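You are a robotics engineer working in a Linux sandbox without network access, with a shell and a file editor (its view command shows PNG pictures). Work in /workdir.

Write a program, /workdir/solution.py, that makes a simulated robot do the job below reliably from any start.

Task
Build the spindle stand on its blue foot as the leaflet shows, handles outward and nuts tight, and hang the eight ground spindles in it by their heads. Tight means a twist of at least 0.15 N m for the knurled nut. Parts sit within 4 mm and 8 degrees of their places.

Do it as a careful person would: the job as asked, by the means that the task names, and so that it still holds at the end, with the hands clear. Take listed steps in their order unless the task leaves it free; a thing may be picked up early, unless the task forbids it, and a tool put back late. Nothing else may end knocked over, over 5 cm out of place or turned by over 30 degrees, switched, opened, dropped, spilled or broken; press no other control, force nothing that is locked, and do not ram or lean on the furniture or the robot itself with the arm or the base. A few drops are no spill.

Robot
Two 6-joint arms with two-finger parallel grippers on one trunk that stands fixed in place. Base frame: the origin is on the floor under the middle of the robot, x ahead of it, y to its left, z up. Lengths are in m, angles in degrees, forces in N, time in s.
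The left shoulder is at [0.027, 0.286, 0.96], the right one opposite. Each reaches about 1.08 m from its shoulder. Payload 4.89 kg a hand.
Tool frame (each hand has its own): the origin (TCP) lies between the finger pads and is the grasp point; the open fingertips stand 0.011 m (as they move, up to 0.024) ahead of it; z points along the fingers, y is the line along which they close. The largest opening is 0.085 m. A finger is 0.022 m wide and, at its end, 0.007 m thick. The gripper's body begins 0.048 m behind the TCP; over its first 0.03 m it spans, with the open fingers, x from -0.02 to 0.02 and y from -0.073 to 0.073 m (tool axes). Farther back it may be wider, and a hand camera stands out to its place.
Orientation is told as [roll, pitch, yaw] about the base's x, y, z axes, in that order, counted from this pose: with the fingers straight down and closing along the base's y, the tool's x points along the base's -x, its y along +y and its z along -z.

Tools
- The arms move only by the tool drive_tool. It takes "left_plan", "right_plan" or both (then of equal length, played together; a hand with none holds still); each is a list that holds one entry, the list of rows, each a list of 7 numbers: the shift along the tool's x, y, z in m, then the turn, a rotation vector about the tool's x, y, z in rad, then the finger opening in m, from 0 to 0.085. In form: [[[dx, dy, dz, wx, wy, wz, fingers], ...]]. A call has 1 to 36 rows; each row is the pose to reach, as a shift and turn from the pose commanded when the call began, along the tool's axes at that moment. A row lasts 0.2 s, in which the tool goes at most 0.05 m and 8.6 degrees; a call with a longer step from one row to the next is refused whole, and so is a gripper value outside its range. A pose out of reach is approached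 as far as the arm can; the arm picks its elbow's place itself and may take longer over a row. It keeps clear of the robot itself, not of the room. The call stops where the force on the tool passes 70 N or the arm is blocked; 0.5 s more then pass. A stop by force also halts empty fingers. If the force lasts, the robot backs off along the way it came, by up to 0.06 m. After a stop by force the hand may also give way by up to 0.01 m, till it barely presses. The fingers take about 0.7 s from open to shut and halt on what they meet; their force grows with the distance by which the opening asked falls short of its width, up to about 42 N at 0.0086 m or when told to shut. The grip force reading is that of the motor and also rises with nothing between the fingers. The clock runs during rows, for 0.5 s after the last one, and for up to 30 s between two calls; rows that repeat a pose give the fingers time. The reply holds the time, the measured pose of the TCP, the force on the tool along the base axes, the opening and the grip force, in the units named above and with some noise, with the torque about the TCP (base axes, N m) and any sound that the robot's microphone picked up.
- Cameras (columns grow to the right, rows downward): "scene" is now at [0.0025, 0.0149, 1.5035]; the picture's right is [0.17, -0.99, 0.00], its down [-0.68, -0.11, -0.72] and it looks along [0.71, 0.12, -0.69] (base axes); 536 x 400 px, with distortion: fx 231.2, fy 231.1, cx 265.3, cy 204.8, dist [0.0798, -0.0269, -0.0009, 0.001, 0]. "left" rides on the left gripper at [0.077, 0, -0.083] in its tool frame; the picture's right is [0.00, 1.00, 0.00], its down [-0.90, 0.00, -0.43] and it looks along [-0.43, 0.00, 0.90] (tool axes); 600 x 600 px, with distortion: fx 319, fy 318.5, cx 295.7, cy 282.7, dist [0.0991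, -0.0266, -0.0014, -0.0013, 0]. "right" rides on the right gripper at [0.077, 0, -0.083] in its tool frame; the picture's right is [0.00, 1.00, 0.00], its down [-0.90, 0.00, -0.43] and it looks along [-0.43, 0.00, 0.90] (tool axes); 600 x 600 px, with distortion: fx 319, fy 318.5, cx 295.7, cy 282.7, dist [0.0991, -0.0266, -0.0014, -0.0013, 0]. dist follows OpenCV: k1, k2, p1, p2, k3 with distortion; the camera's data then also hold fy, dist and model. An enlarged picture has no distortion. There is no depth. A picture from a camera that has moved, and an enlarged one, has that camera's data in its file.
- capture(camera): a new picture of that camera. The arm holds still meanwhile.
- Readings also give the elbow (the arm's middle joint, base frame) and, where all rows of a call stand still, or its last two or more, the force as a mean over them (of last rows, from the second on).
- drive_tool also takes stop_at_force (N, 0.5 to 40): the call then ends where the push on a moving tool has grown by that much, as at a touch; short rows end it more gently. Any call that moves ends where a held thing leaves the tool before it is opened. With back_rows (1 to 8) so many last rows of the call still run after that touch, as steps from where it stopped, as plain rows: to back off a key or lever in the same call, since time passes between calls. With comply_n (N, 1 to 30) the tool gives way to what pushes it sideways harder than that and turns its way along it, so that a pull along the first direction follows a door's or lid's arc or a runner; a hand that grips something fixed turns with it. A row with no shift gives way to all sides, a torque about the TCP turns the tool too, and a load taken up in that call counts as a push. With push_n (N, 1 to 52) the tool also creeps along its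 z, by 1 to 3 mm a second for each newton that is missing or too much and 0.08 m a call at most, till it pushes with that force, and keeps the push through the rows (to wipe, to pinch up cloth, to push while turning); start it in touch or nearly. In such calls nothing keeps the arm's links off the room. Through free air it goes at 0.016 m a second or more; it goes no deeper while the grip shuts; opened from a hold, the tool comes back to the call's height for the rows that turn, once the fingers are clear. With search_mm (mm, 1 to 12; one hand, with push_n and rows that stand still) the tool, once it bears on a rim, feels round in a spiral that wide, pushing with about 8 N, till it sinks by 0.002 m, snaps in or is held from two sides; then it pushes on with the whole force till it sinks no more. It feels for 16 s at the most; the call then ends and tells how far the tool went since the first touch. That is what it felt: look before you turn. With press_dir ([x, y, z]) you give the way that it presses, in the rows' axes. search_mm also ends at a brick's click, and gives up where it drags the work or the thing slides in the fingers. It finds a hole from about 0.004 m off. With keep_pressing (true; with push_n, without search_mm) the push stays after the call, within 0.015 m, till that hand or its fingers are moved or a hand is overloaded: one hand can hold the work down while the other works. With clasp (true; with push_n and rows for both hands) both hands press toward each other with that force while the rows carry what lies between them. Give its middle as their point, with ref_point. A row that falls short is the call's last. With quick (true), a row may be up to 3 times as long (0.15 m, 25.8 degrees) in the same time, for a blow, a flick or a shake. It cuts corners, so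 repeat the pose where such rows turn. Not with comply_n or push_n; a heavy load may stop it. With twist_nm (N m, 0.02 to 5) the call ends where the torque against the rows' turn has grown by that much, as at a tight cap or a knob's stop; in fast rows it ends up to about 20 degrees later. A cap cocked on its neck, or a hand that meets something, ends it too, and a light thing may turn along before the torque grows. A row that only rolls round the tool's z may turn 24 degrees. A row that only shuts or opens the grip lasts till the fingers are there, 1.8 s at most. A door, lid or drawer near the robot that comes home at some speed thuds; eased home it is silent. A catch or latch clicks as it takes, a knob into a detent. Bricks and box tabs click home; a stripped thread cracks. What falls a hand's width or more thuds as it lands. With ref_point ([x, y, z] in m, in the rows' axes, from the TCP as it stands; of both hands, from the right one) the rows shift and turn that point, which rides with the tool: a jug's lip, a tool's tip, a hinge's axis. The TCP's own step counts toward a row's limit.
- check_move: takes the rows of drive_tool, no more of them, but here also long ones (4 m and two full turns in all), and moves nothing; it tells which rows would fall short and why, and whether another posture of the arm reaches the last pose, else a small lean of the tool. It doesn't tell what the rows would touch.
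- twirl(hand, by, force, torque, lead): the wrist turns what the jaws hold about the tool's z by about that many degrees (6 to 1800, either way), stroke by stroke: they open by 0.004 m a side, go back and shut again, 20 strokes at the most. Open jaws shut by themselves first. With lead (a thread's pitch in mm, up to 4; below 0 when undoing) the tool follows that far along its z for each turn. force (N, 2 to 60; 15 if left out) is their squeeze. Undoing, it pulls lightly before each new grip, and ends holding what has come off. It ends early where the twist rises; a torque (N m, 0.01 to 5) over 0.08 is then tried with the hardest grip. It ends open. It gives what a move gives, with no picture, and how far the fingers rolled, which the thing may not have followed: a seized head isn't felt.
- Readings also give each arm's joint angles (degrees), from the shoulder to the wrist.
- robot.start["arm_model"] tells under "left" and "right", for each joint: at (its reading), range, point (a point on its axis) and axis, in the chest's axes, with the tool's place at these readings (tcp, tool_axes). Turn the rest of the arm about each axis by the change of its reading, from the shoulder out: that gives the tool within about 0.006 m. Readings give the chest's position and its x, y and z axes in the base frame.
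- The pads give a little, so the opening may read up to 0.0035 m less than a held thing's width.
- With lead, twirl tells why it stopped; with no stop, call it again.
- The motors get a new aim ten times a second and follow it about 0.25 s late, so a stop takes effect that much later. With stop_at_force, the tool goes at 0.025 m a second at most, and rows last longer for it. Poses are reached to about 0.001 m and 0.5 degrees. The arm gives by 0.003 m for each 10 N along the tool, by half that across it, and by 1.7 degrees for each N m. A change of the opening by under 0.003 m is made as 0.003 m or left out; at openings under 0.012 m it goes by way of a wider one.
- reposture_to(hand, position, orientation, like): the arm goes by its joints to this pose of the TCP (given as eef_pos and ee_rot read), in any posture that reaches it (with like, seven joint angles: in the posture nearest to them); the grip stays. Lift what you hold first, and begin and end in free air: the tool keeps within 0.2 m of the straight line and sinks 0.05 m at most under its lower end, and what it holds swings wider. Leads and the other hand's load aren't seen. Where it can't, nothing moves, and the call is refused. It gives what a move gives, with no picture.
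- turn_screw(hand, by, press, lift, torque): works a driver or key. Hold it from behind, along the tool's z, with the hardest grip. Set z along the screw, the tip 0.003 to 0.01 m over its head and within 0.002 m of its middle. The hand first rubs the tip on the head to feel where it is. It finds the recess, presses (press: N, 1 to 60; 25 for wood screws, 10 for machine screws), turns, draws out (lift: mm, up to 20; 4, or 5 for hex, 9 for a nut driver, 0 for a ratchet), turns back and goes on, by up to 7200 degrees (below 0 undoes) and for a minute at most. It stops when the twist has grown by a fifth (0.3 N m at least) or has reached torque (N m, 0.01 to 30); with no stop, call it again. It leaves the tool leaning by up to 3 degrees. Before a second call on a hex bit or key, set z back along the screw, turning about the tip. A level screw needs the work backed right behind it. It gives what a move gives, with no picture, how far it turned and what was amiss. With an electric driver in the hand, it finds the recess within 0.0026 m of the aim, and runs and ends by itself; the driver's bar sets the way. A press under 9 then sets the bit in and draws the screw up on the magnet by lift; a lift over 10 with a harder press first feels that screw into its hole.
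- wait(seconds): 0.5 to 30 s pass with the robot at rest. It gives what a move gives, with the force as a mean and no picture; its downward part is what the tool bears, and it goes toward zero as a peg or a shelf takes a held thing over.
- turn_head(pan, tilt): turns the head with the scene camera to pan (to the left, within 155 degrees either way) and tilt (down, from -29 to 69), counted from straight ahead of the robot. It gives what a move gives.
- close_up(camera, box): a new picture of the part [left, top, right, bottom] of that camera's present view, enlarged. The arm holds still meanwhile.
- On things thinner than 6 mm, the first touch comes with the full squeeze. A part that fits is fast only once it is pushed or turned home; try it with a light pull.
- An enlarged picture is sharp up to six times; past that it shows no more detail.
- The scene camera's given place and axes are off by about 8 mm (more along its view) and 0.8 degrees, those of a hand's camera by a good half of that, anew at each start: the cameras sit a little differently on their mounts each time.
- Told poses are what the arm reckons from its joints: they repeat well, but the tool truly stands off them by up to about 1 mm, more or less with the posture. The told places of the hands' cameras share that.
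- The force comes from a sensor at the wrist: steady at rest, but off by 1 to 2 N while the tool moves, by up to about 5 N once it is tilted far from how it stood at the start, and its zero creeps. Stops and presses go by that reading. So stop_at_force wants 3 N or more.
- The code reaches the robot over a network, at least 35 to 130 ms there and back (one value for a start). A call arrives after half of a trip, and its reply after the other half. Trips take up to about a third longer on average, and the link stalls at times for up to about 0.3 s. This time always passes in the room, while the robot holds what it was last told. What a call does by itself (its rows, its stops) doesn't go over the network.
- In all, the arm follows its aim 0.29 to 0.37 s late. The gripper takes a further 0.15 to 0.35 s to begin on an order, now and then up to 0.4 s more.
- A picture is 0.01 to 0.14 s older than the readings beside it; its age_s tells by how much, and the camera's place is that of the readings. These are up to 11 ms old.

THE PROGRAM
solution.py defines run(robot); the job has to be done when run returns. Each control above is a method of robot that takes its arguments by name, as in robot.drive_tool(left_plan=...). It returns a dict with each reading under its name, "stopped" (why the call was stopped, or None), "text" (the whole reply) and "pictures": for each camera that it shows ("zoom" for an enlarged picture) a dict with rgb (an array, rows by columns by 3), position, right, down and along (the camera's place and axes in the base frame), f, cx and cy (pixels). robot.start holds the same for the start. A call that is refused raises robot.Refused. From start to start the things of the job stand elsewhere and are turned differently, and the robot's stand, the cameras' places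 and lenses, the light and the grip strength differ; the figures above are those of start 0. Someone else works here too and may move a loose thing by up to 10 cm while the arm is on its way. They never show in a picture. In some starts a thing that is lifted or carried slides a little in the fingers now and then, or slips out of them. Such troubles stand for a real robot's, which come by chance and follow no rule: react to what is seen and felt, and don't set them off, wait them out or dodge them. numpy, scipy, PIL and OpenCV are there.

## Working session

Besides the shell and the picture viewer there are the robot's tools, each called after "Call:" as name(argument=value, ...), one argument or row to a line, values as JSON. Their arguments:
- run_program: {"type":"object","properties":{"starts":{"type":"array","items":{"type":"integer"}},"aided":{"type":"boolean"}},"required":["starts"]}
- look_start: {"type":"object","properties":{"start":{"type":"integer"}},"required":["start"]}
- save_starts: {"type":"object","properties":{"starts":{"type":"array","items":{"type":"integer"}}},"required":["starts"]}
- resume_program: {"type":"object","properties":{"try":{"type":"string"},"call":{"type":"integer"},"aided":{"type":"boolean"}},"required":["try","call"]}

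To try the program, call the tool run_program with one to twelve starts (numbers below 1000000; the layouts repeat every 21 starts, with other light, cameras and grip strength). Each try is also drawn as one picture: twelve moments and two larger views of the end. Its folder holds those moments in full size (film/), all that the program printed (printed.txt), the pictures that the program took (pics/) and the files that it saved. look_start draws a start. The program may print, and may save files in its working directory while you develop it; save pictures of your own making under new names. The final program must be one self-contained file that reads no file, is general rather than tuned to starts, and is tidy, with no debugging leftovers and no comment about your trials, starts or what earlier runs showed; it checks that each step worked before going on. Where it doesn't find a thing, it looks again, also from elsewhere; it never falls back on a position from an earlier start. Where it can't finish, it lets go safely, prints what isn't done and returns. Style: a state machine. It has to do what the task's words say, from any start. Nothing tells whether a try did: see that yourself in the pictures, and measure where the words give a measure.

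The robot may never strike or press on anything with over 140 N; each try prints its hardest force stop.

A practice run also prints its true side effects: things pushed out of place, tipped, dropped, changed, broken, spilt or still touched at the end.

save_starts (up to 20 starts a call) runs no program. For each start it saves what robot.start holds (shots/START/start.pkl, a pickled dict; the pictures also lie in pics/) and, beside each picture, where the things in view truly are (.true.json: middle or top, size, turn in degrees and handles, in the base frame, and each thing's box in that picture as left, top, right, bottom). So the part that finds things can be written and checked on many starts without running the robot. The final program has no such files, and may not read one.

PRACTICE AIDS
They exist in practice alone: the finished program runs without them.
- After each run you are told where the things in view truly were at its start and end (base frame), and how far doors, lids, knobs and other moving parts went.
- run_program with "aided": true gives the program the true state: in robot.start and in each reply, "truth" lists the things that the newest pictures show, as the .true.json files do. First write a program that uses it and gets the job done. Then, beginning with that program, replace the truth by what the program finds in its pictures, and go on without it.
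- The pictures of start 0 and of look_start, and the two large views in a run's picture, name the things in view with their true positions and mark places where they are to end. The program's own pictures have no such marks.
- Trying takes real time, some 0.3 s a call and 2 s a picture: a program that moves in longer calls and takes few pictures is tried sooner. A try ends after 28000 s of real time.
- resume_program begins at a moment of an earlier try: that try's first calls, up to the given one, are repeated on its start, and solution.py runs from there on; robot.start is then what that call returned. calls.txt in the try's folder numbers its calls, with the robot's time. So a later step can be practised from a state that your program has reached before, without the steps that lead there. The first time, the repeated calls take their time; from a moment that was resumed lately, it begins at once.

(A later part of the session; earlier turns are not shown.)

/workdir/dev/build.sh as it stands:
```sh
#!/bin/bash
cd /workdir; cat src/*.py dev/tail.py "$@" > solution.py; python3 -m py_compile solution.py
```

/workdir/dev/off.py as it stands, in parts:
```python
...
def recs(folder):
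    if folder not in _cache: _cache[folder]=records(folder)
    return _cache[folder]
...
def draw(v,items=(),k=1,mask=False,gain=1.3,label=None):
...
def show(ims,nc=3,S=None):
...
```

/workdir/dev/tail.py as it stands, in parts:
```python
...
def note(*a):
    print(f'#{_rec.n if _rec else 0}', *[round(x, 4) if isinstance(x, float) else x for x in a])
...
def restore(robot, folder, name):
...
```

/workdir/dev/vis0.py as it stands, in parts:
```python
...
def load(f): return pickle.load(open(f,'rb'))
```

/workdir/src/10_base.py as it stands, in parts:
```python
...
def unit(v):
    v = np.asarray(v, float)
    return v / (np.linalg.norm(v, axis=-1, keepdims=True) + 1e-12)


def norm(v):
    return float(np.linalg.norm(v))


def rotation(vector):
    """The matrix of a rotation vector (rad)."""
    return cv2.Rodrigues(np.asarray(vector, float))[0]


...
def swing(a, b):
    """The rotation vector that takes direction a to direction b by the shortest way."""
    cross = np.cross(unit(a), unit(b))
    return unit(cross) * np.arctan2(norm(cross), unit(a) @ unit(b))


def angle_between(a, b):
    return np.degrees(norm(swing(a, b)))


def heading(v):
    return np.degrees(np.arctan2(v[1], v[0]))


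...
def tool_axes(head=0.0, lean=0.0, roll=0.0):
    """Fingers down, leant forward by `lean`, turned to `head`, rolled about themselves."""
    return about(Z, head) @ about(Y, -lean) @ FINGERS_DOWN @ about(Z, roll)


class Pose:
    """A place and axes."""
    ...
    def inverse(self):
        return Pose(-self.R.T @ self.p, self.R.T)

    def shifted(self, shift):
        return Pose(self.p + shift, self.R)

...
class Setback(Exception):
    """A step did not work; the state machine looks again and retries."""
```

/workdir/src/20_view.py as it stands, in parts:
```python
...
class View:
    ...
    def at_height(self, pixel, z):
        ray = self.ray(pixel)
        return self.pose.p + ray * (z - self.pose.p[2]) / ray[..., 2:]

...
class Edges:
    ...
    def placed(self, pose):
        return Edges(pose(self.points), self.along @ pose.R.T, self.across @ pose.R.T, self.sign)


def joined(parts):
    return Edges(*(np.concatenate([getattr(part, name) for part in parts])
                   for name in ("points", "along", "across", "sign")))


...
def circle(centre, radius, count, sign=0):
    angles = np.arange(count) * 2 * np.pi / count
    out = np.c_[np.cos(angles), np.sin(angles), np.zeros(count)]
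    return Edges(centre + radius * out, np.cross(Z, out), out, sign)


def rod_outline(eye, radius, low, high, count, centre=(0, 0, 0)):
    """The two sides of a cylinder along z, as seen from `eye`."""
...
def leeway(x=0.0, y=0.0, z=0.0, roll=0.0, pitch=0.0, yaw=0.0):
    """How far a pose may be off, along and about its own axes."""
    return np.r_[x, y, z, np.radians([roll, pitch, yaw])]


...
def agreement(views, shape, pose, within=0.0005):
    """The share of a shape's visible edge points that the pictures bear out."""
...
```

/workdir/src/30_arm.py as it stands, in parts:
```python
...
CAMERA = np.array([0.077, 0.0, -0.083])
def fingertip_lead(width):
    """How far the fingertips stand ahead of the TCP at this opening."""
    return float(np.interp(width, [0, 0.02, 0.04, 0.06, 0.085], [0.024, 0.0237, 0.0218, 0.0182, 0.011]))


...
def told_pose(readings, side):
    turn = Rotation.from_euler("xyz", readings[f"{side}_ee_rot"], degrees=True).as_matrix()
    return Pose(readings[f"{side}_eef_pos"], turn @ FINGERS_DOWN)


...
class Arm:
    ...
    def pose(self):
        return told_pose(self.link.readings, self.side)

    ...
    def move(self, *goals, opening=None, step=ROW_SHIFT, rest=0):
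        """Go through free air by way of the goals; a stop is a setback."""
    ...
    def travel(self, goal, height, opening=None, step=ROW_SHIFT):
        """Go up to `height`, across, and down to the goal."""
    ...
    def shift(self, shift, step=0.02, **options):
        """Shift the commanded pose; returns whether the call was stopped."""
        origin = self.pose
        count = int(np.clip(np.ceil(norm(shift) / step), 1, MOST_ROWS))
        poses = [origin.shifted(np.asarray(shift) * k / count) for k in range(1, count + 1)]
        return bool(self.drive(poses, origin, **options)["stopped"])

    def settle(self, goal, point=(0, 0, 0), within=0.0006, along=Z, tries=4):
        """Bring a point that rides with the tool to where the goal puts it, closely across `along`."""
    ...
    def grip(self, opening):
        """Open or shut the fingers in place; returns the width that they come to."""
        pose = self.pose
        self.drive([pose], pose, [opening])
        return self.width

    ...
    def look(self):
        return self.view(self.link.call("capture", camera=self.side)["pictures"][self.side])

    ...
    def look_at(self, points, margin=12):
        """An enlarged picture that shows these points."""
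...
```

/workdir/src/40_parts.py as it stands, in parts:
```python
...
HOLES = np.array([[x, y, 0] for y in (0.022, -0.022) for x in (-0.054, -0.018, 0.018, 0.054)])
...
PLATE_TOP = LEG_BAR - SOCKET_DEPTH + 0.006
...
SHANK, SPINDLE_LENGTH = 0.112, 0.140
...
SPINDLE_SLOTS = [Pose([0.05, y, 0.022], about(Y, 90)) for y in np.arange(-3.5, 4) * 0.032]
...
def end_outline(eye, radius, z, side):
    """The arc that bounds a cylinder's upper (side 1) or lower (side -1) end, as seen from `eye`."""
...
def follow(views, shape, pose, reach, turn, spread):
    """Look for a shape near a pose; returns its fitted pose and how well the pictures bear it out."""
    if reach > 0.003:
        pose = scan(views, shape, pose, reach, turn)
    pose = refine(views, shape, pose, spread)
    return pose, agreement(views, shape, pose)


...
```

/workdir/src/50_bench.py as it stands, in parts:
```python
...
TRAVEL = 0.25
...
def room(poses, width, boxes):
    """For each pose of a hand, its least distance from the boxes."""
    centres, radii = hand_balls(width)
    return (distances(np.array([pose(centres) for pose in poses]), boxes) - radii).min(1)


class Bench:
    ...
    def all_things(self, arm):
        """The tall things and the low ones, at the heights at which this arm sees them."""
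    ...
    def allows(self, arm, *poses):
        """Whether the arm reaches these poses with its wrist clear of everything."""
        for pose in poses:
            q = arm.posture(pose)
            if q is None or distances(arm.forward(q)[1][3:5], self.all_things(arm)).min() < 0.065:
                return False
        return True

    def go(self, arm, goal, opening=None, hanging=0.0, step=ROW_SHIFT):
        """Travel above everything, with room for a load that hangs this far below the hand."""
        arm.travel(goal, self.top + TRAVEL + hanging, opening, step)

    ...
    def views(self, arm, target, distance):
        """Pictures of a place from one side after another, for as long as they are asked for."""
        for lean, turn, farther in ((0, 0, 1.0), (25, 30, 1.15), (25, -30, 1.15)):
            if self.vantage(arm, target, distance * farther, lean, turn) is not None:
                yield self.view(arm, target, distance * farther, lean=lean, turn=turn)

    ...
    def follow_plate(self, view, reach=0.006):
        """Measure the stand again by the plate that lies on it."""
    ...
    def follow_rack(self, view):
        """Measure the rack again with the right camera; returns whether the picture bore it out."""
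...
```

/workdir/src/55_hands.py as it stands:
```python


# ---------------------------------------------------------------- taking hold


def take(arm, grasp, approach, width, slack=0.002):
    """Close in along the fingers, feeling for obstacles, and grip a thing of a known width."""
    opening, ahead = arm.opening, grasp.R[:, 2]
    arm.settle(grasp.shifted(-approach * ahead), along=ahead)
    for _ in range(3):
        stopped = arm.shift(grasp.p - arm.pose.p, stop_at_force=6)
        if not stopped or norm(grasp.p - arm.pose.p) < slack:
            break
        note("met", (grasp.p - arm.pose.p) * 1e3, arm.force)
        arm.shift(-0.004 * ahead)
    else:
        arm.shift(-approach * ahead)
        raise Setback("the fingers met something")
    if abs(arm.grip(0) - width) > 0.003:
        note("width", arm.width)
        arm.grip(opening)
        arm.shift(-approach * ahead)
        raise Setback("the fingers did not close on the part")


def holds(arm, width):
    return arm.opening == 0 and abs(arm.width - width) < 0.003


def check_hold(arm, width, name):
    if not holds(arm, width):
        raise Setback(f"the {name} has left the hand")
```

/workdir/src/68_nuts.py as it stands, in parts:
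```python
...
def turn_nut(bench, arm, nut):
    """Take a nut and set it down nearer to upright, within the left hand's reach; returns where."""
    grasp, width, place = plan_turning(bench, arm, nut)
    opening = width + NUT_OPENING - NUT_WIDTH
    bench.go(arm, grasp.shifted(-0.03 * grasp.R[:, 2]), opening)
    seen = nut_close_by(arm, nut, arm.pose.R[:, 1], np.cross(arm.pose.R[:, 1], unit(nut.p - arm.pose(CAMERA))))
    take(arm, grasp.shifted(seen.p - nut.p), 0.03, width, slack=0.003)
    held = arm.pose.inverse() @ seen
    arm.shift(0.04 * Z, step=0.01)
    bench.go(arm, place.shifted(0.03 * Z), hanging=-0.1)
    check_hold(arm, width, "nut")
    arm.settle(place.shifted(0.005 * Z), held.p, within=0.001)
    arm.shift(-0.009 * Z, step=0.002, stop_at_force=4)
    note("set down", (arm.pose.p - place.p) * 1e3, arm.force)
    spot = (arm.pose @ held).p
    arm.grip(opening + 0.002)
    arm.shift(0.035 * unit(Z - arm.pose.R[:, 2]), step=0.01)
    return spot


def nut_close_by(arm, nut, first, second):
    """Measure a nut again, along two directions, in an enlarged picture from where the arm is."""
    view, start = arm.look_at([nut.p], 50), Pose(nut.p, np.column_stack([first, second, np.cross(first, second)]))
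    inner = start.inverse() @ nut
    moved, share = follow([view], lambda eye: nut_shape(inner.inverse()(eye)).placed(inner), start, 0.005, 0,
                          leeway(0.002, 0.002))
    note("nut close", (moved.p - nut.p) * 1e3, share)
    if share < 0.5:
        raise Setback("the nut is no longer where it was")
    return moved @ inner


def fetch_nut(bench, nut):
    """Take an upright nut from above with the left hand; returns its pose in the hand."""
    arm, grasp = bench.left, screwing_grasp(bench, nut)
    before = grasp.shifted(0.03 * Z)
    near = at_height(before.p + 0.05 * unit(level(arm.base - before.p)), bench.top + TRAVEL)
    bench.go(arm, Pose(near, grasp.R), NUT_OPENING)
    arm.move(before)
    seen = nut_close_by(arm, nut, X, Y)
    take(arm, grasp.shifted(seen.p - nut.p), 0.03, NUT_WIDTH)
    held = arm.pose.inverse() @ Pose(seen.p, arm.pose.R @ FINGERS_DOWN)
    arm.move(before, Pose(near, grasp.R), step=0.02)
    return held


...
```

Call:
resume_program(
  try="013_start1",
  call=196,
  aided=true,
)

```text
start 1: the program ran to its end; ended at 1403 s after 177 calls; force stops 0; side effects: none; picture: runs/015_start1/film.png
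truly, at the start (base frame, m): stand foot middle [0.782, 0.113, 0.757], turned 154.0 degrees; hole plate middle [0.846, 0.438, 0.775], turned -86.0 degrees; lifting handle middle [0.637, 0.563, 0.754], turned -140.0 degrees; lifting handle middle [0.714, 0.402, 0.754], turned -82.0 degrees; stand leg middle [0.715, -0.09, 0.83], turned -90.0 degrees; stand leg middle [0.715, -0.15, 0.83], turned -90.0 degrees; stand leg middle [0.715, -0.21, 0.83], turned -90.0 degrees; stand leg middle [0.715, -0.27, 0.83], turned -90.0 degrees; ground spindle middle [0.835, -0.068, 0.772], turned -90.0 degrees; ground spindle middle [0.835, -0.1, 0.772], turned -90.0 degrees; ground spindle middle [0.835, -0.132, 0.772], turned -90.0 degrees; ground spindle middle [0.835, -0.164, 0.772], turned -90.0 degrees; ground spindle middle [0.835, -0.196, 0.772], turned -90.0 degrees; ground spindle middle [0.835, -0.228, 0.772], turned -90.0 degrees; ground spindle middle [0.835, -0.26, 0.772], turned -90.0 degrees; ground spindle middle [0.835, -0.292, 0.772], turned -90.0 degrees
truly, at the end (base frame, m): stand foot middle [0.699, 0.126, 0.757], turned 90.0 degrees; hole plate middle [0.699, 0.127, 0.877], turned -90.0 degrees; lifting handle middle [0.7, 0.237, 0.884], turned 90.0 degrees; lifting handle middle [0.699, 0.016, 0.884], turned -90.0 degrees; stand leg middle [0.749, 0.031, 0.824], turned -92.0 degrees; stand leg middle [0.65, 0.221, 0.824], turned -91.0 degrees; stand leg middle [0.649, 0.031, 0.824], turned -92.0 degrees; ground spindle middle [0.835, -0.068, 0.772], turned -90.0 degrees; ground spindle middle [0.835, -0.1, 0.772], turned -90.0 degrees; ground spindle middle [0.835, -0.132, 0.772], turned -90.0 degrees; ground spindle middle [0.835, -0.164, 0.772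], turned -90.0 degrees; ground spindle middle [0.835, -0.196, 0.772], turned -90.0 degrees; ground spindle middle [0.835, -0.228, 0.772], turned -90.0 degrees; ground spindle middle [0.835, -0.26, 0.772], turned -90.0 degrees; ground spindle middle [0.835, -0.292, 0.772], turned -90.0 degrees; knurled nut middle [0.75, 0.221, 0.897], turned -165.0 degrees
> [-0.4157 -0.7606  0.4986] 0.49 0.17
#303     nut guess [ 0.8016 -0.2212 -0.5555] 0.37 -> [ 0.7857 -0.2173 -0.5792] 0.14 0.19
#303 nut [ 0.6449 -0.2094  0.7591] [-0.0419 -0.0315  0.9986] 3.0052 0.8211
#307 nut close [ 1.894  -1.1218  0.    ] 0.9474
#313 stand by plate [-0.4704 -1.0202  0.    ] -0.042 0.8182
#314 nut in hand [0.1304 0.0698 0.0003] 0.9153
#319 on stud [-0.065   0.4324  4.9505] [ 1.1 -0.8  0.2]
#322 twirled 2201.0 the twist at the wrist rose to the torque asked for [-0.9787 -0.287  -0.9549]
#323 nut seated [-0.1638 -0.0658 -0.4608] 0.9737
#327 rack by block [-0.0751  0.0361  0.    ] 0.0104 0.6458
#327 nuts [array([ 0.6845, -0.2556,  0.7575])]
#333     nut guess [ 0.0062 -0.0704  0.9975] 0.18 -> [-0.0531 -0.0308  0.9981] 0.04 0.81
#333     nut guess [ 0.1046  0.0892 -0.9905] 0.24 -> [ 0.0532  0.0576 -0.9969] 0.1 0.44
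#333     nut guess [-0.8037 -0.1912  0.5635] 0.29 -> [-0.8135 -0.2138  0.5408] 0.57 0.19
#333     nut guess [ 0.779   0.1034 -0.6185] 0.34 -> [ 0.7685  0.0976 -0.6323] 0.24 0.22
#333     nut guess [-0.8432  0.472   0.2575] 0.36 -> [-0.834   0.4747  0.2813] 0.31 0.13
#333     nut guess [-0.1884 -0.3257 -0.9265] 0.37 -> [-0.1829 -0.3184 -0.9301] 0.08 0.18
#333 nut [ 0.6818 -0.2552  0.7591] [-0.0531 -0.0308  0.9981] 3.5191 0.8102
#333 plan 0.01 pick [ 0.      0.0308 -0.9995] 0.022 [ 0.   -0.   17.51] place lean 5 [ 0.0872 -0.0002 -0.9962] [-0.046   0.06    0.0117] 1.9554 1
#335 nut close [ 0.0109 -0.125   0.0022] 0.9737
#343 set down [ 0.4125 -0.1192 -0.4863] [-1.2  0.1  0.7]
#351     nut guess [0.0316 0.     0.9995] 0.15 -> [-0.0395 -0.0251  0.9989] 0.04 0.84
#351     nut guess [-0.0301 -0.0098 -0.9995] 0.23 -> [ 0.0119  0.0309 -0.9995] 0.15 0.43
#351     nut guess [-0.6823 -0.4022  0.6105] 0.24 -> [-0.7011 -0.4135  0.5809] 0.65 0.25
#351     nut guess [ 0.622   0.4402 -0.6475] 0.24 -> [ 0.645   0.4228 -0.6365] 0.24 0.32
#351     nut guess [ 0.8607  0.0257 -0.5085] 0.29 -> [ 0.854  0.016 -0.52 ] 0.24 0.23
#351     nut guess [-0.1802 -0.4801 -0.8585] 0.33 -> [-0.1548 -0.4676 -0.8703] 0.1 0.22
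#351 nut [ 0.6726 -0.118   0.7593] [-0.0395 -0.0251  0.9989] 2.6837 0.8417
#355 nut close [ 1.8277 -1.1416  0.    ] 0.9342
#362 stand by plate [0.2646 0.3619 0.    ] 0.1948 0.8989
#363 nut in hand [ 0.1231  0.5994 -0.0022] 0.8103
#368 on stud [-0.3384  0.3575  4.8511] [ 0.7 -0.9  1.2]
#371 twirled 2265.0 the twist at the wrist rose to the torque asked for [-0.4024  0.107   0.0444]
#372 nut seated [ 0.2818 -0.3665  0.0902] 0.8684
SAVED nuts 373
```

```bash
cd /workdir && grep -v 'nut guess' runs/015_start1/printed.txt | cut -c1-230 | head -50
```

```text
#200 rack by block [0.7309 1.4317 0.    ] 0.1259 0.6458
#200 nuts [array([ 0.6839, -0.2547,  0.7575]), array([ 0.6639, -0.1547,  0.7575]), array([ 0.6459, -0.2087,  0.7575]), array([ 0.5759, -0.1127,  0.7575])]
#206 nut [ 0.5747 -0.1091  0.7443] [ 0.0599  0.0482 -0.997 ] 175.5906 0.8101
#206 plan 4.31 pick [-0.1173 -0.1283 -0.9848] 0.022 [ 0.   -0.   22.51] place lean 70 [ 0.4688 -0.8144 -0.342 ] [-0.078   0.06    0.0124] 95.6154 2
#208 nut close [ 0.311  -0.1983 -0.062 ] 0.9231
#215 set down [0.344  0.2352 1.7744] [ 2.3 -2.1 -1.5]
#223 nut [ 0.6395 -0.114   0.7596] [ 0.544  -0.8391  0.0027] 89.8453 0.8586
#223 plan 1.12 pick [-0.3497  0.5394 -0.766 ] 0.022 [-4.    0.   20.01] place lean -35 [ 0.2861 -0.4971 -0.8192] [-0.078  0.06   0.013] 14.8453 6
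#225 nut close [ 0.1144  0.0555 -0.0027] 0.8723
#231 set down [-0.5482  0.5806 -0.0168] [ 0.3 -1.2 -0.2]
#239 nut [ 0.6364 -0.1136  0.7595] [-0.049  -0.0106  0.9987] 2.8734 0.806
#243 nut close [ 1.7973 -1.4508  0.    ] 0.9868
#251 stand by plate [-0.0506  0.8134  0.    ] -0.0793 0.9773
#252 nut in hand [0.2872 0.2574 0.0004] 0.8793
#257 on stud [-0.1061 -0.0568  5.049 ] [ 0.9 -0.6  0.4]
#260 twirled 2213.0 the twist at the wrist rose to the torque asked for [-0.7831 -0.7162 -0.2523]
#261 nut seated [-0.0807 -0.069   0.4656] 1.0
#265 rack by block [-0.3037  0.0266  0.    ] -0.0085 0.6667
#265 nuts [array([ 0.6846, -0.2554,  0.7575]), array([ 0.6626, -0.1534,  0.7575]), array([ 0.6466, -0.2094,  0.7575])]
#271 nut [ 0.662  -0.1554  0.759 ] [-0.0467 -0.0375  0.9982] 3.4324 0.8051
#275 nut close [ 1.8799 -1.2363  0.    ] 0.9342
#282 stand by plate [ 1.1242 -0.6412  0.    ] 0.0189 0.9351
#283 nut in hand [0.2827 0.3443 0.0042] 0.85
#288 on stud [ 0.29   -0.0728  5.0502] [ 1.  -0.5  0.4]
#292 twirled 2962.0 the twist at the wrist rose to the torque asked for [-1.2201  0.7831  1.548 ]
#293 nut seated [0.0868 0.0806 0.0341] 0.9737
#297 rack by block [ 0.1441 -0.2681  0.    ] -0.0399 0.6354
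#297 nuts [array([ 0.6843, -0.2554,  0.7575]), array([ 0.6463, -0.2094,  0.7575])]
#303 nut [ 0.6449 -0.2094  0.7591] [-0.0419 -0.0315  0.9986] 3.0052 0.8211
#307 nut close [ 1.894  -1.1218  0.    ] 0.9474
#313 stand by plate [-0.4704 -1.0202  0.    ] -0.042 0.8182
#314 nut in hand [0.1304 0.0698 0.0003] 0.9153
#319 on stud [-0.065   0.4324  4.9505] [ 1.1 -0.8  0.2]
#322 twirled 2201.0 the twist at the wrist rose to the torque asked for [-0.9787 -0.287  -0.9549]
#323 nut seated [-0.1638 -0.0658 -0.4608] 0.9737
#327 rack by block [-0.0751  0.0361  0.    ] 0.0104 0.6458
#327 nuts [array([ 0.6845, -0.2556,  0.7575])]
#333 nut [ 0.6818 -0.2552  0.7591] [-0.0531 -0.0308  0.9981] 3.5191 0.8102
#333 plan 0.01 pick [ 0.      0.0308 -0.9995] 0.022 [ 0.   -0.   17.51] place lean 5 [ 0.0872 -0.0002 -0.9962] [-0.046   0.06    0.0117] 1.9554 1
#335 nut close [ 0.0109 -0.125   0.0022] 0.9737
#343 set down [ 0.4125 -0.1192 -0.4863] [-1.2  0.1  0.7]
#351 nut [ 0.6726 -0.118   0.7593] [-0.0395 -0.0251  0.9989] 2.6837 0.8417
#355 nut close [ 1.8277 -1.1416  0.    ] 0.9342
#362 stand by plate [0.2646 0.3619 0.    ] 0.1948 0.8989
#363 nut in hand [ 0.1231  0.5994 -0.0022] 0.8103
#368 on stud [-0.3384  0.3575  4.8511] [ 0.7 -0.9  1.2]
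#371 twirled 2265.0 the twist at the wrist rose to the torque asked for [-0.4024  0.107   0.0444]
#372 nut seated [ 0.2818 -0.3665  0.0902] 0.8684
SAVED nuts 373
```

View /workdir/runs/015_start1/film.png

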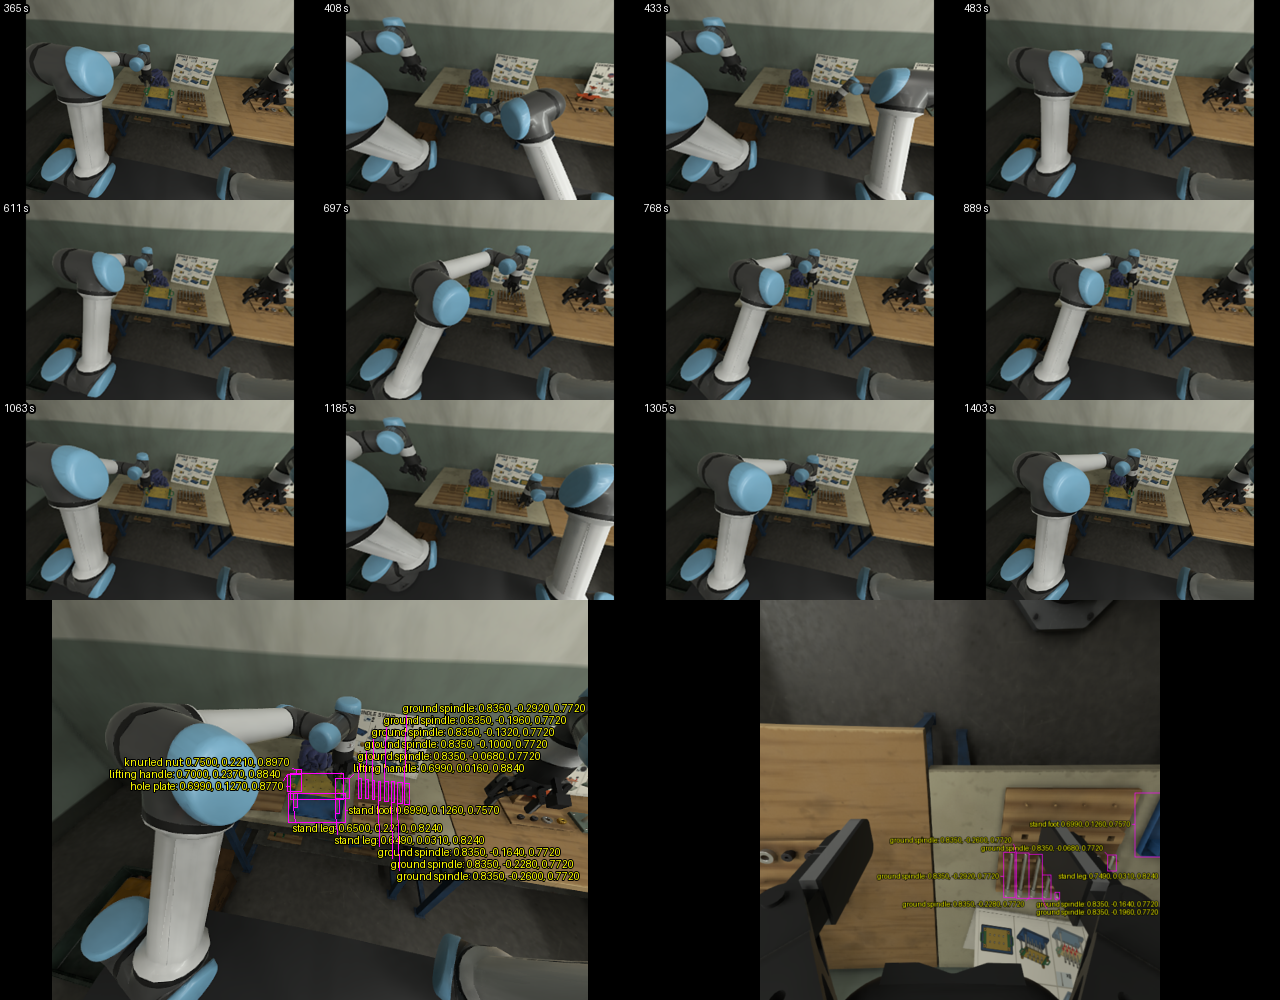

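```bash
cd /workdir && python3 - <<'E'
s=open('/workdir/src/68_nuts.py').read()
a=s.index('def nut_close_by'); b=s.index('def fetch_nut')
s=s[:a]+s[b:]
s=s.replace('''    seen = nut_close_by(arm, nut, arm.pose.R[:, 1], np.cross(arm.pose.R[:, 1], unit(nut.p - arm.pose(CAMERA))))
''','''    seen = sight(arm.look_at([nut.p], 50), nut_shape, nut, unit(nut.p - arm.pose(CAMERA)), "nut")
''').replace('''    seen = nut_close_by(arm, nut, X, Y)
''','''    seen = sight(arm.look_at([nut.p], 50), nut_shape, nut, Z, "nut")
''')
open('/workdir/src/68_nuts.py','w').write(s)
s=open('/workdir/src/55_hands.py').read()
s=s.replace('''def take(''','''def sight(view, shape, pose, kept, name, reach=0.005):
    """Measure a part again just before it is taken; it may have shifted, but not along `kept`."""
    start = Pose(pose.p, rotation(swing(Z, kept)))
    inner = start.inverse() @ pose
    moved, share = follow([view], lambda eye: shape(inner.inverse()(eye)).placed(inner), start, reach, 0,
                          leeway(0.002, 0.002))
    note(name, "close", (moved.p - pose.p) * 1e3, share)
    if share < 0.5:
        raise Setback(f"the {name} is no longer where it was")
    return moved @ inner


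def take(''')
open('/workdir/src/55_hands.py','w').write(s)
E
cat > src/70_spindles.py <<'E'


# ---------------------------------------------------------------- step 6: the spindles

SHANK_WIDTH, HEAD_WIDTH = 0.008, 0.012


def head_shape(eye):
    """A spindle's head, seen from beyond its end."""
    return joined([circle(SPINDLE_LENGTH * Z, 0.0055, 24), rod_outline(eye, 0.006, SHANK, SPINDLE_LENGTH, 6)])


def hanging_shape(eye):
    return joined([circle(SPINDLE_LENGTH * Z, 0.0055, 24), rod_outline(eye, 0.004, 0.0, 0.09, 16),
                   end_outline(eye, 0.004, 0.001, -1)])


def find_spindle(bench):
    """The pose of the spindle in the rack that lies nearest to the stand."""
    for view in bench.views(bench.right, bench.rack([0.07, 0, 0.02]), 0.3):
        if bench.follow_rack(view):
            shares = [agreement([view], spindle_shape, bench.rack @ slot, 0.001) for slot in SPINDLE_SLOTS[::-1]]
            note("spindles", np.round(shares, 2))
            for slot, share in zip(SPINDLE_SLOTS[::-1], shares):
                if share > 0.6:
                    return bench.rack @ slot
    raise Setback("no spindle was found in the rack")


def fetch_spindle(bench, spindle):
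    """Take a spindle by its shank with the right hand; returns its pose in that hand."""
    arm, opening = bench.right, 0.019
    for lean in range(10, 46, 5):
        axes = tool_axes(heading(spindle.R[:, 2]), lean)
        grasp = Pose(spindle(0.063 * Z) + (0.008 - fingertip_lead(SHANK_WIDTH)) * axes[:, 2], axes)
        if bench.allows(arm, grasp, grasp.shifted(0.12 * Z)):
            break
    else:
        raise Setback("the spindle is out of reach")
    arm.travel(grasp.shifted(-0.035 * grasp.R[:, 2]), grasp.p[2] + 0.1, opening)
    seen = sight(arm.look(), spindle_shape, spindle, Z, "spindle")
    take(arm, grasp.shifted(seen.p - spindle.p), 0.035, SHANK_WIDTH)
    held = arm.pose.inverse() @ seen
    arm.shift(0.04 * Z, step=0.01)
    return held


def head_grasp(spindle, across):
    """The grasp on a spindle's head from beyond its end, with the camera on the side of `across`."""
    ahead = -spindle.R[:, 2]
    side = unit(across - (across @ ahead) * ahead)
    return Pose(spindle((SHANK + 0.008 + fingertip_lead(HEAD_WIDTH)) * Z),
                np.column_stack([side, np.cross(ahead, side), ahead]))


def pass_spindle(bench, held):
    """Hand the spindle's head from the right hand to the left; returns its pose in the left hand."""
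    giver, taker = bench.right, bench.left
    lean = 90 - angle_between(held.R[:, 2], Z)
    for tilt, head, y in product((45, 55, 65), (75, 90, 60), (0.04, 0.08, 0.0)):
        offer = Pose(bench.rack([-0.03, y, 0.17]), tool_axes(head, lean + 90 - tilt))
        grasp = head_grasp(offer @ held, -offer.R[:, 1])
        before = grasp.shifted(-0.035 * grasp.R[:, 2])
        if (bench.allows(giver, offer) and bench.allows(taker, grasp, before)
                and room([grasp, offer], 0.03, bench.all_things(taker)).min() > 0.015):
            break
    else:
        raise Setback("the hands cannot meet")
    giver.move(Pose(at_height(giver.pose.p, offer.p[2] - 0.04), giver.pose.R), offer)
    check_hold(giver, SHANK_WIDTH, "spindle")
    taker.travel(before.shifted(-0.03 * grasp.R[:, 2]), bench.top + TRAVEL, 0.026)
    taker.move(before)
    spindle = giver.pose @ held
    seen = sight(taker.look_at([spindle(0.126 * Z)], 60), head_shape, spindle, spindle.R[:, 2], "spindle", 0.008)
    take(taker, head_grasp(seen, -giver.pose.R[:, 1]), 0.035, HEAD_WIDTH)
    note("both", taker.force, giver.force)
    held = taker.pose.inverse() @ seen
    giver.grip(0.03)
    giver.shift(-0.06 * giver.pose.R[:, 2])
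    return held


def hang_spindle(bench, held, hole):
    """Lower the spindle in the left hand through a hole until its head rests on the plate."""
    arm = bench.left

    def mouth():
        return bench.stand(HOLES[hole] + PLATE_TOP * Z)

    def hand_over(height):
        axes = tool_axes(bench.stand.yaw + 90)
        axes = rotation(swing(axes @ held.R[:, 2], Z)) @ axes
        return Pose(mouth() + height * Z - axes @ held.p, axes)

    def depth():
        return (mouth() - (arm.pose @ held).p)[2]

    high = hand_over(0.045)
    arm.move(Pose(at_height(arm.pose.p, high.p[2]), high.R), high, high, hand_over(0.012))
    for _ in range(5):
        check_hold(arm, HEAD_WIDTH, "spindle")
        bench.follow_plate(arm.look())
        spindle = arm.pose @ held
        view = arm.look_at([spindle.p, spindle(SPINDLE_LENGTH * Z)], 30)
        seen, share = follow([view], hanging_shape, spindle, 0, 0, leeway(0.003, 0.003, 0.002, 2, 2))
        note("spindle in hand", (seen.p - spindle.p) * 1e3, seen.tilt, share)
        held = arm.pose.inverse() @ seen
        arm.settle(hand_over(0.003), held.p, within=0.0003)
        touched = arm.shift(-0.012 * Z, step=0.003, stop_at_force=4)
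        note("down", touched, ((arm.pose @ held).p - mouth()) * 1e3, arm.force)
        if depth() > 0.005:
            break
        arm.move(hand_over(0.012), step=0.01)
    else:
        raise Setback("the spindle would not enter its hole")
    arm.shift(-(SHANK + 0.003 - depth()) * Z, step=0.005, stop_at_force=6)
    note("hung", ((arm.pose @ held).p - mouth()) * 1e3, arm.force)
    arm.grip(0.021)
    arm.shift(0.05 * Z)
    place = Pose(mouth() - SHANK * Z)
    seen, share = follow([arm.look_at([place(0.126 * Z)], 50)], head_shape, place, 0, 0, leeway(0.0005, 0.0005, 0.003))
    note("spindle seated", (seen.p - place.p) * 1e3, share)
    if share < 0.5 or norm(seen.p - place.p) > 0.003:
        raise Setback("the spindle does not hang by its head")
E
cat > dev/e5.py <<'E'
def run(robot):
    b=restore(robot,'015_start1','nuts'); L,R=b.left,b.right
    for h in range(2):
        b.go(L,Pose(b.stand([-0.02,-0.05,0.3]),tool_axes()))
        s=find_spindle(b); held=fetch_spindle(b,s); held=pass_spindle(b,held); hang_spindle(b,held,h); b.spindles_in.append(h)
E
dev/build.sh dev/e5.py
```

```text
(no output)
```

Call:
resume_program(
  try="015_start1",
  call=373,
  aided=true,
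)

```text
start 1: the program crashed; ended at 1474 s after 62 calls; force stops 0; side effects: done spindle is still touched; picture: runs/016_start1/film.png
truly, at the start (base frame, m): stand foot middle [0.782, 0.113, 0.757], turned 154.0 degrees; hole plate middle [0.846, 0.438, 0.775], turned -86.0 degrees; lifting handle middle [0.637, 0.563, 0.754], turned -140.0 degrees; lifting handle middle [0.714, 0.402, 0.754], turned -82.0 degrees; stand leg middle [0.715, -0.09, 0.83], turned -90.0 degrees; stand leg middle [0.715, -0.15, 0.83], turned -90.0 degrees; stand leg middle [0.715, -0.21, 0.83], turned -90.0 degrees; stand leg middle [0.715, -0.27, 0.83], turned -90.0 degrees; ground spindle middle [0.835, -0.068, 0.772], turned -90.0 degrees; ground spindle middle [0.835, -0.1, 0.772], turned -90.0 degrees; ground spindle middle [0.835, -0.132, 0.772], turned -90.0 degrees; ground spindle middle [0.835, -0.164, 0.772], turned -90.0 degrees; ground spindle middle [0.835, -0.196, 0.772], turned -90.0 degrees; ground spindle middle [0.835, -0.228, 0.772], turned -90.0 degrees; ground spindle middle [0.835, -0.26, 0.772], turned -90.0 degrees; ground spindle middle [0.835, -0.292, 0.772], turned -90.0 degrees
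truly, at the end (base frame, m): stand foot middle [0.699, 0.126, 0.757], turned 90.0 degrees; hole plate middle [0.699, 0.127, 0.877], turned -90.0 degrees; lifting handle middle [0.7, 0.237, 0.884], turned 90.0 degrees; lifting handle middle [0.699, 0.016, 0.884], turned -90.0 degrees; stand leg middle [0.75, 0.221, 0.824], turned -92.0 degrees; stand leg middle [0.749, 0.031, 0.824], turned -92.0 degrees; stand leg middle [0.65, 0.221, 0.824], turned -91.0 degrees; stand leg middle [0.649, 0.031, 0.824], turned -92.0 degrees; ground spindle middle [0.723, 0.181, 0.965], turned 176.0 degrees; ground spindle middle [0.835, -0.099, 0.772], turned -90.0 degrees; ground spindle middle [0.835, -0.131, 0.772], turned -90.0 degrees; ground spindle middle [0.835, -0.163, 0.772], turned -90.0 degrees; ground spindle middle [0.835, -0.195, 0.772], turned -90.0 degrees; ground spindle middle [0.835, -0.227, 0.772], turned -90.0 degrees; ground spindle middle [0.835, -0.259, 0.772], turned -90.0 degrees; ground spindle middle [0.835, -0.291, 0.772], turned -90.0 degrees
#376 rack by block [-1.5727  0.7841  0.    ] 0.0648 0.6771
#376 spindles [0.72 0.81 0.78 0.65 0.72 0.67 0.65 0.5 ]
#378 spindle close [-0.2335 -0.3024  0.    ] 0.8333
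#386 spindle close [ 6.4784 -0.7188  0.7602] 0.6667
#391 both [1.7 0.3 1.1] [-2.8  1.2  0.3]
#396 stand by plate [-0.4574  0.2022  0.    ] -0.1714 0.9167
#397 spindle in hand [ 1.2695 -0.2597 -0.3039] 0.5386 0.7963
#402 down True [-0.0782 -0.4043  0.4925] [ 0.8 -0.6  0.3]
#404 stand by plate [-0.3771  0.1071  0.    ] -0.0662 0.8917
#405 spindle in hand [ 2.5795  0.1149 -0.8057] 0.5525 0.8929
#410 down True [ 0.6011 -0.0107 -0.3355] [ 1.  -1.1  0.7]
#412 stand by plate [ 0.3901 -0.0856  0.    ] -0.0487 0.8833
#413 spindle in hand [-1.9432 -0.1764 -0.9519] 1.6683 0.9091
#418 down True [-0.1198  0.3368 -1.5499] [ 0.8 -0.8  0.2]
#420 stand by plate [-0.0542 -0.2689  0.    ] -0.0052 0.8333
#421 spindle in hand [ 0.3516 -0.3553 -1.1211] 0.3258 0.9123
#426 down True [ 0.386   0.3458 -2.4672] [ 0.7 -0.8  0.4]
#428 stand by plate [-0.0781  0.3389  0.    ] 0.0194 0.9167
#429 spindle in hand [ 1.7813  0.5899 -1.1292] 0.8141 0.875
#434 down True [ 0.29   -0.5528 -3.8216] [ 0.8 -0.5  0. ]
Traceback (most recent call last):
  File "solution.py", line 2042, in run
    s=find_spindle(b); held=fetch_spindle(b,s); held=pass_spindle(b,held); hang_spindle(b,held,h); b.spindles_in.append(h)
                                                                           ~~~~~~~~~~~~^^^^^^^^^^
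  File "solution.py", line 1958, in hang_spindle
    raise Setback("the spindle would not enter its hole")
<run_path>.Setback: the spindle would not enter its hole
```

```bash
cd /workdir && cat > dev/t.py <<'E'
exec(open('/workdir/dev/off.py').read())
n,d,arms=pickle.load(open(f'/workdir/runs/010_start1/state_foot.pkl','rb')); M=arms[0][0]; MR=arms[1][0]
f='016_start1'; ims=[]
for k in (376,378,386,396,397,405):
    kw=[r[2] for r in recs(f) if r[0]==k][0]
    v=view(f,k,M if kw['camera']=='left' else MR); ims.append(draw(v,[],label=k))
show(ims,3,600)
E
python3 dev/t.py
```

```text
(no output)
```

View /workdir/pics/m.png

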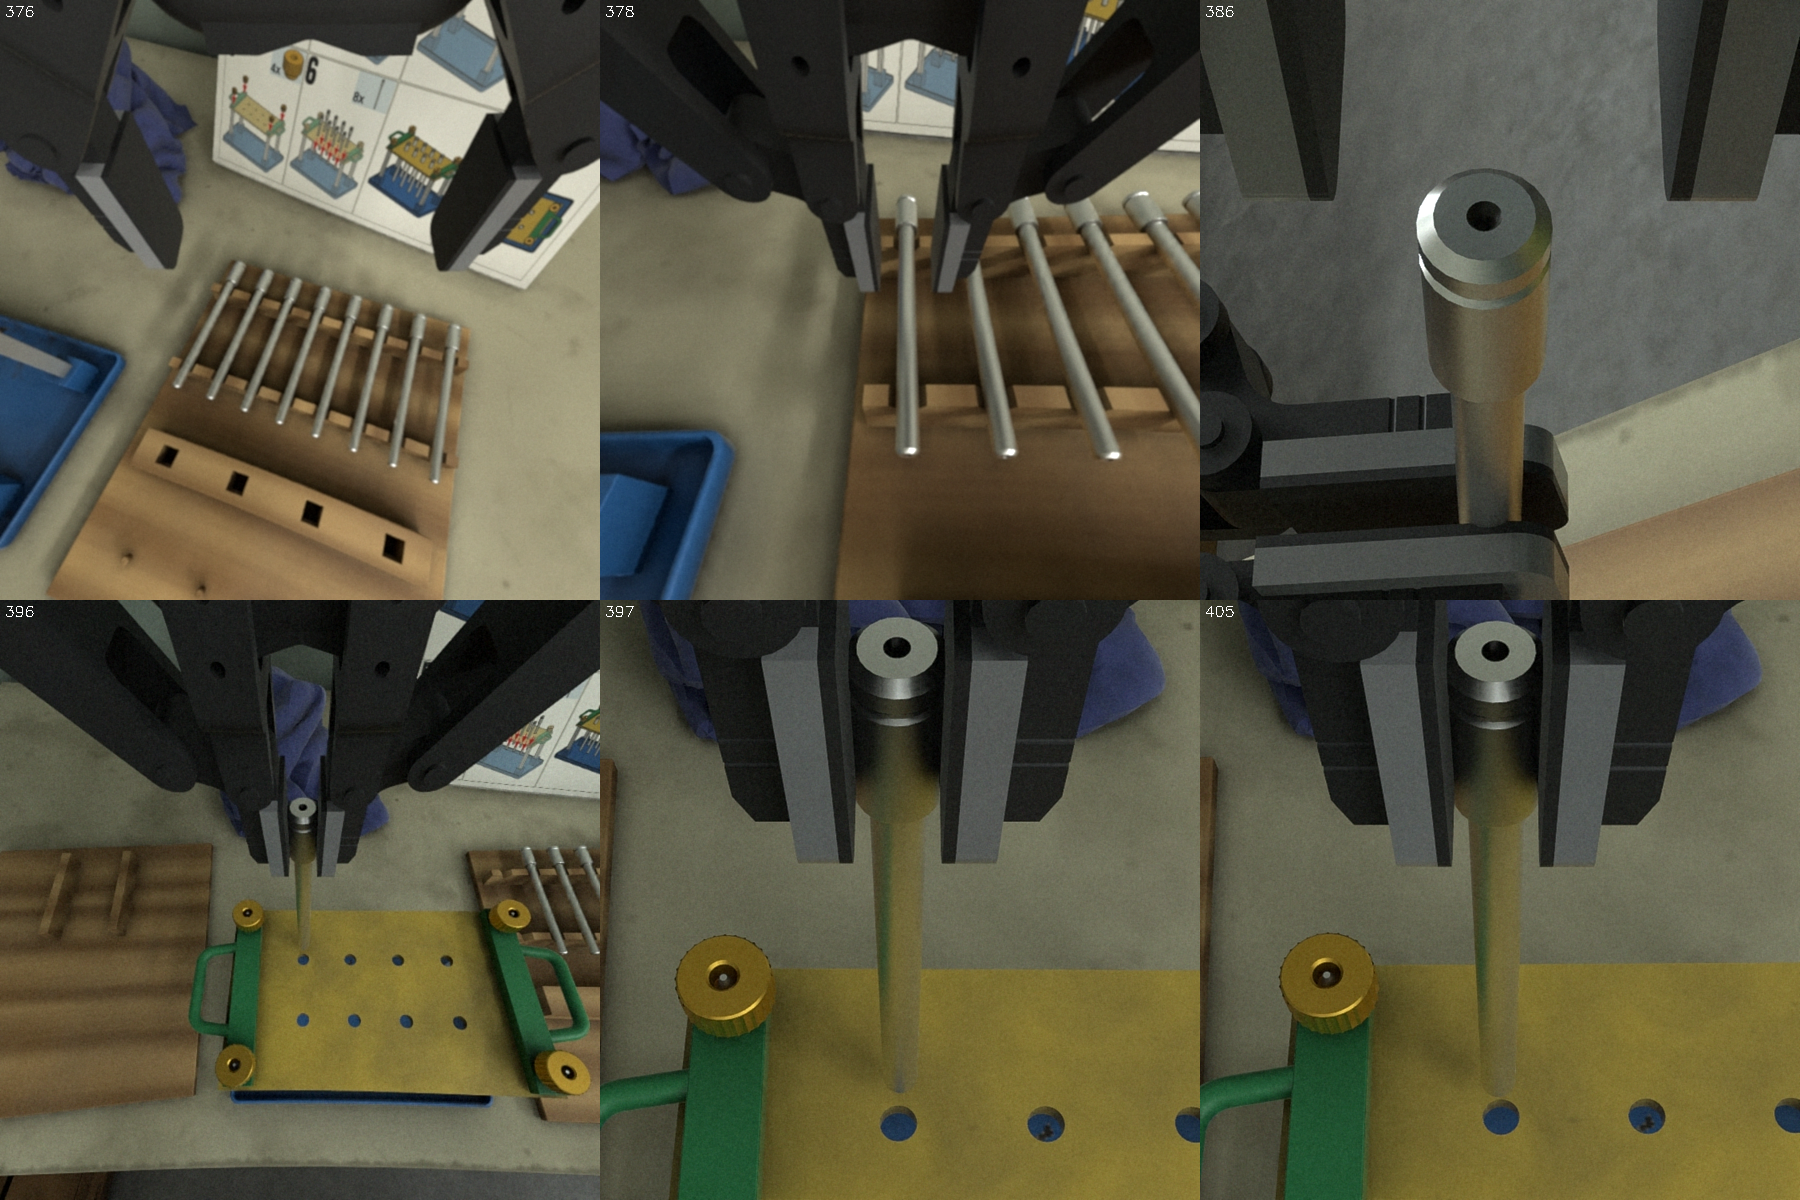

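```bash
cd /workdir && cat > dev/t.py <<'E'
exec(open('/workdir/dev/off.py').read())
n,d,arms=pickle.load(open(f'/workdir/runs/010_start1/state_foot.pkl','rb')); M=arms[0][0]; MR=arms[1][0]
f='016_start1'; ims=[]
def cut(k,x,y,h,g=1.6):
    kw=[r[2] for r in recs(f) if r[0]==k][0]
    v=view(f,k,M if kw['camera']=='left' else MR); im=draw(v,[],gain=g)
    print(k,v.f,told_pose(v.reply,kw['camera']).inverse()(v.pose.p))
    return cv2.resize(im[max(y-h,0):y+h,x-h:x+h],(600,600),interpolation=cv2.INTER_CUBIC)
ims=[cut(397,298,480,60),cut(405,298,480,60),cut(413,298,480,60),cut(386,285,240,100),cut(397,298,75,75),cut(378,308,440,25,1.0)]
show(ims,3,600)
E
python3 dev/t.py
```

```text
397 1005.1 [ 0.0747 -0.0008 -0.0811]
405 1000.9 [ 0.0751 -0.0008 -0.0809]
413 1021.4 [ 0.0745 -0.0008 -0.0815]
386 1598.8 [ 0.0776 -0.0002 -0.081 ]
397 1005.1 [ 0.0747 -0.0008 -0.0811]
378 319.0 [ 0.0683  0.0016 -0.0758]
```

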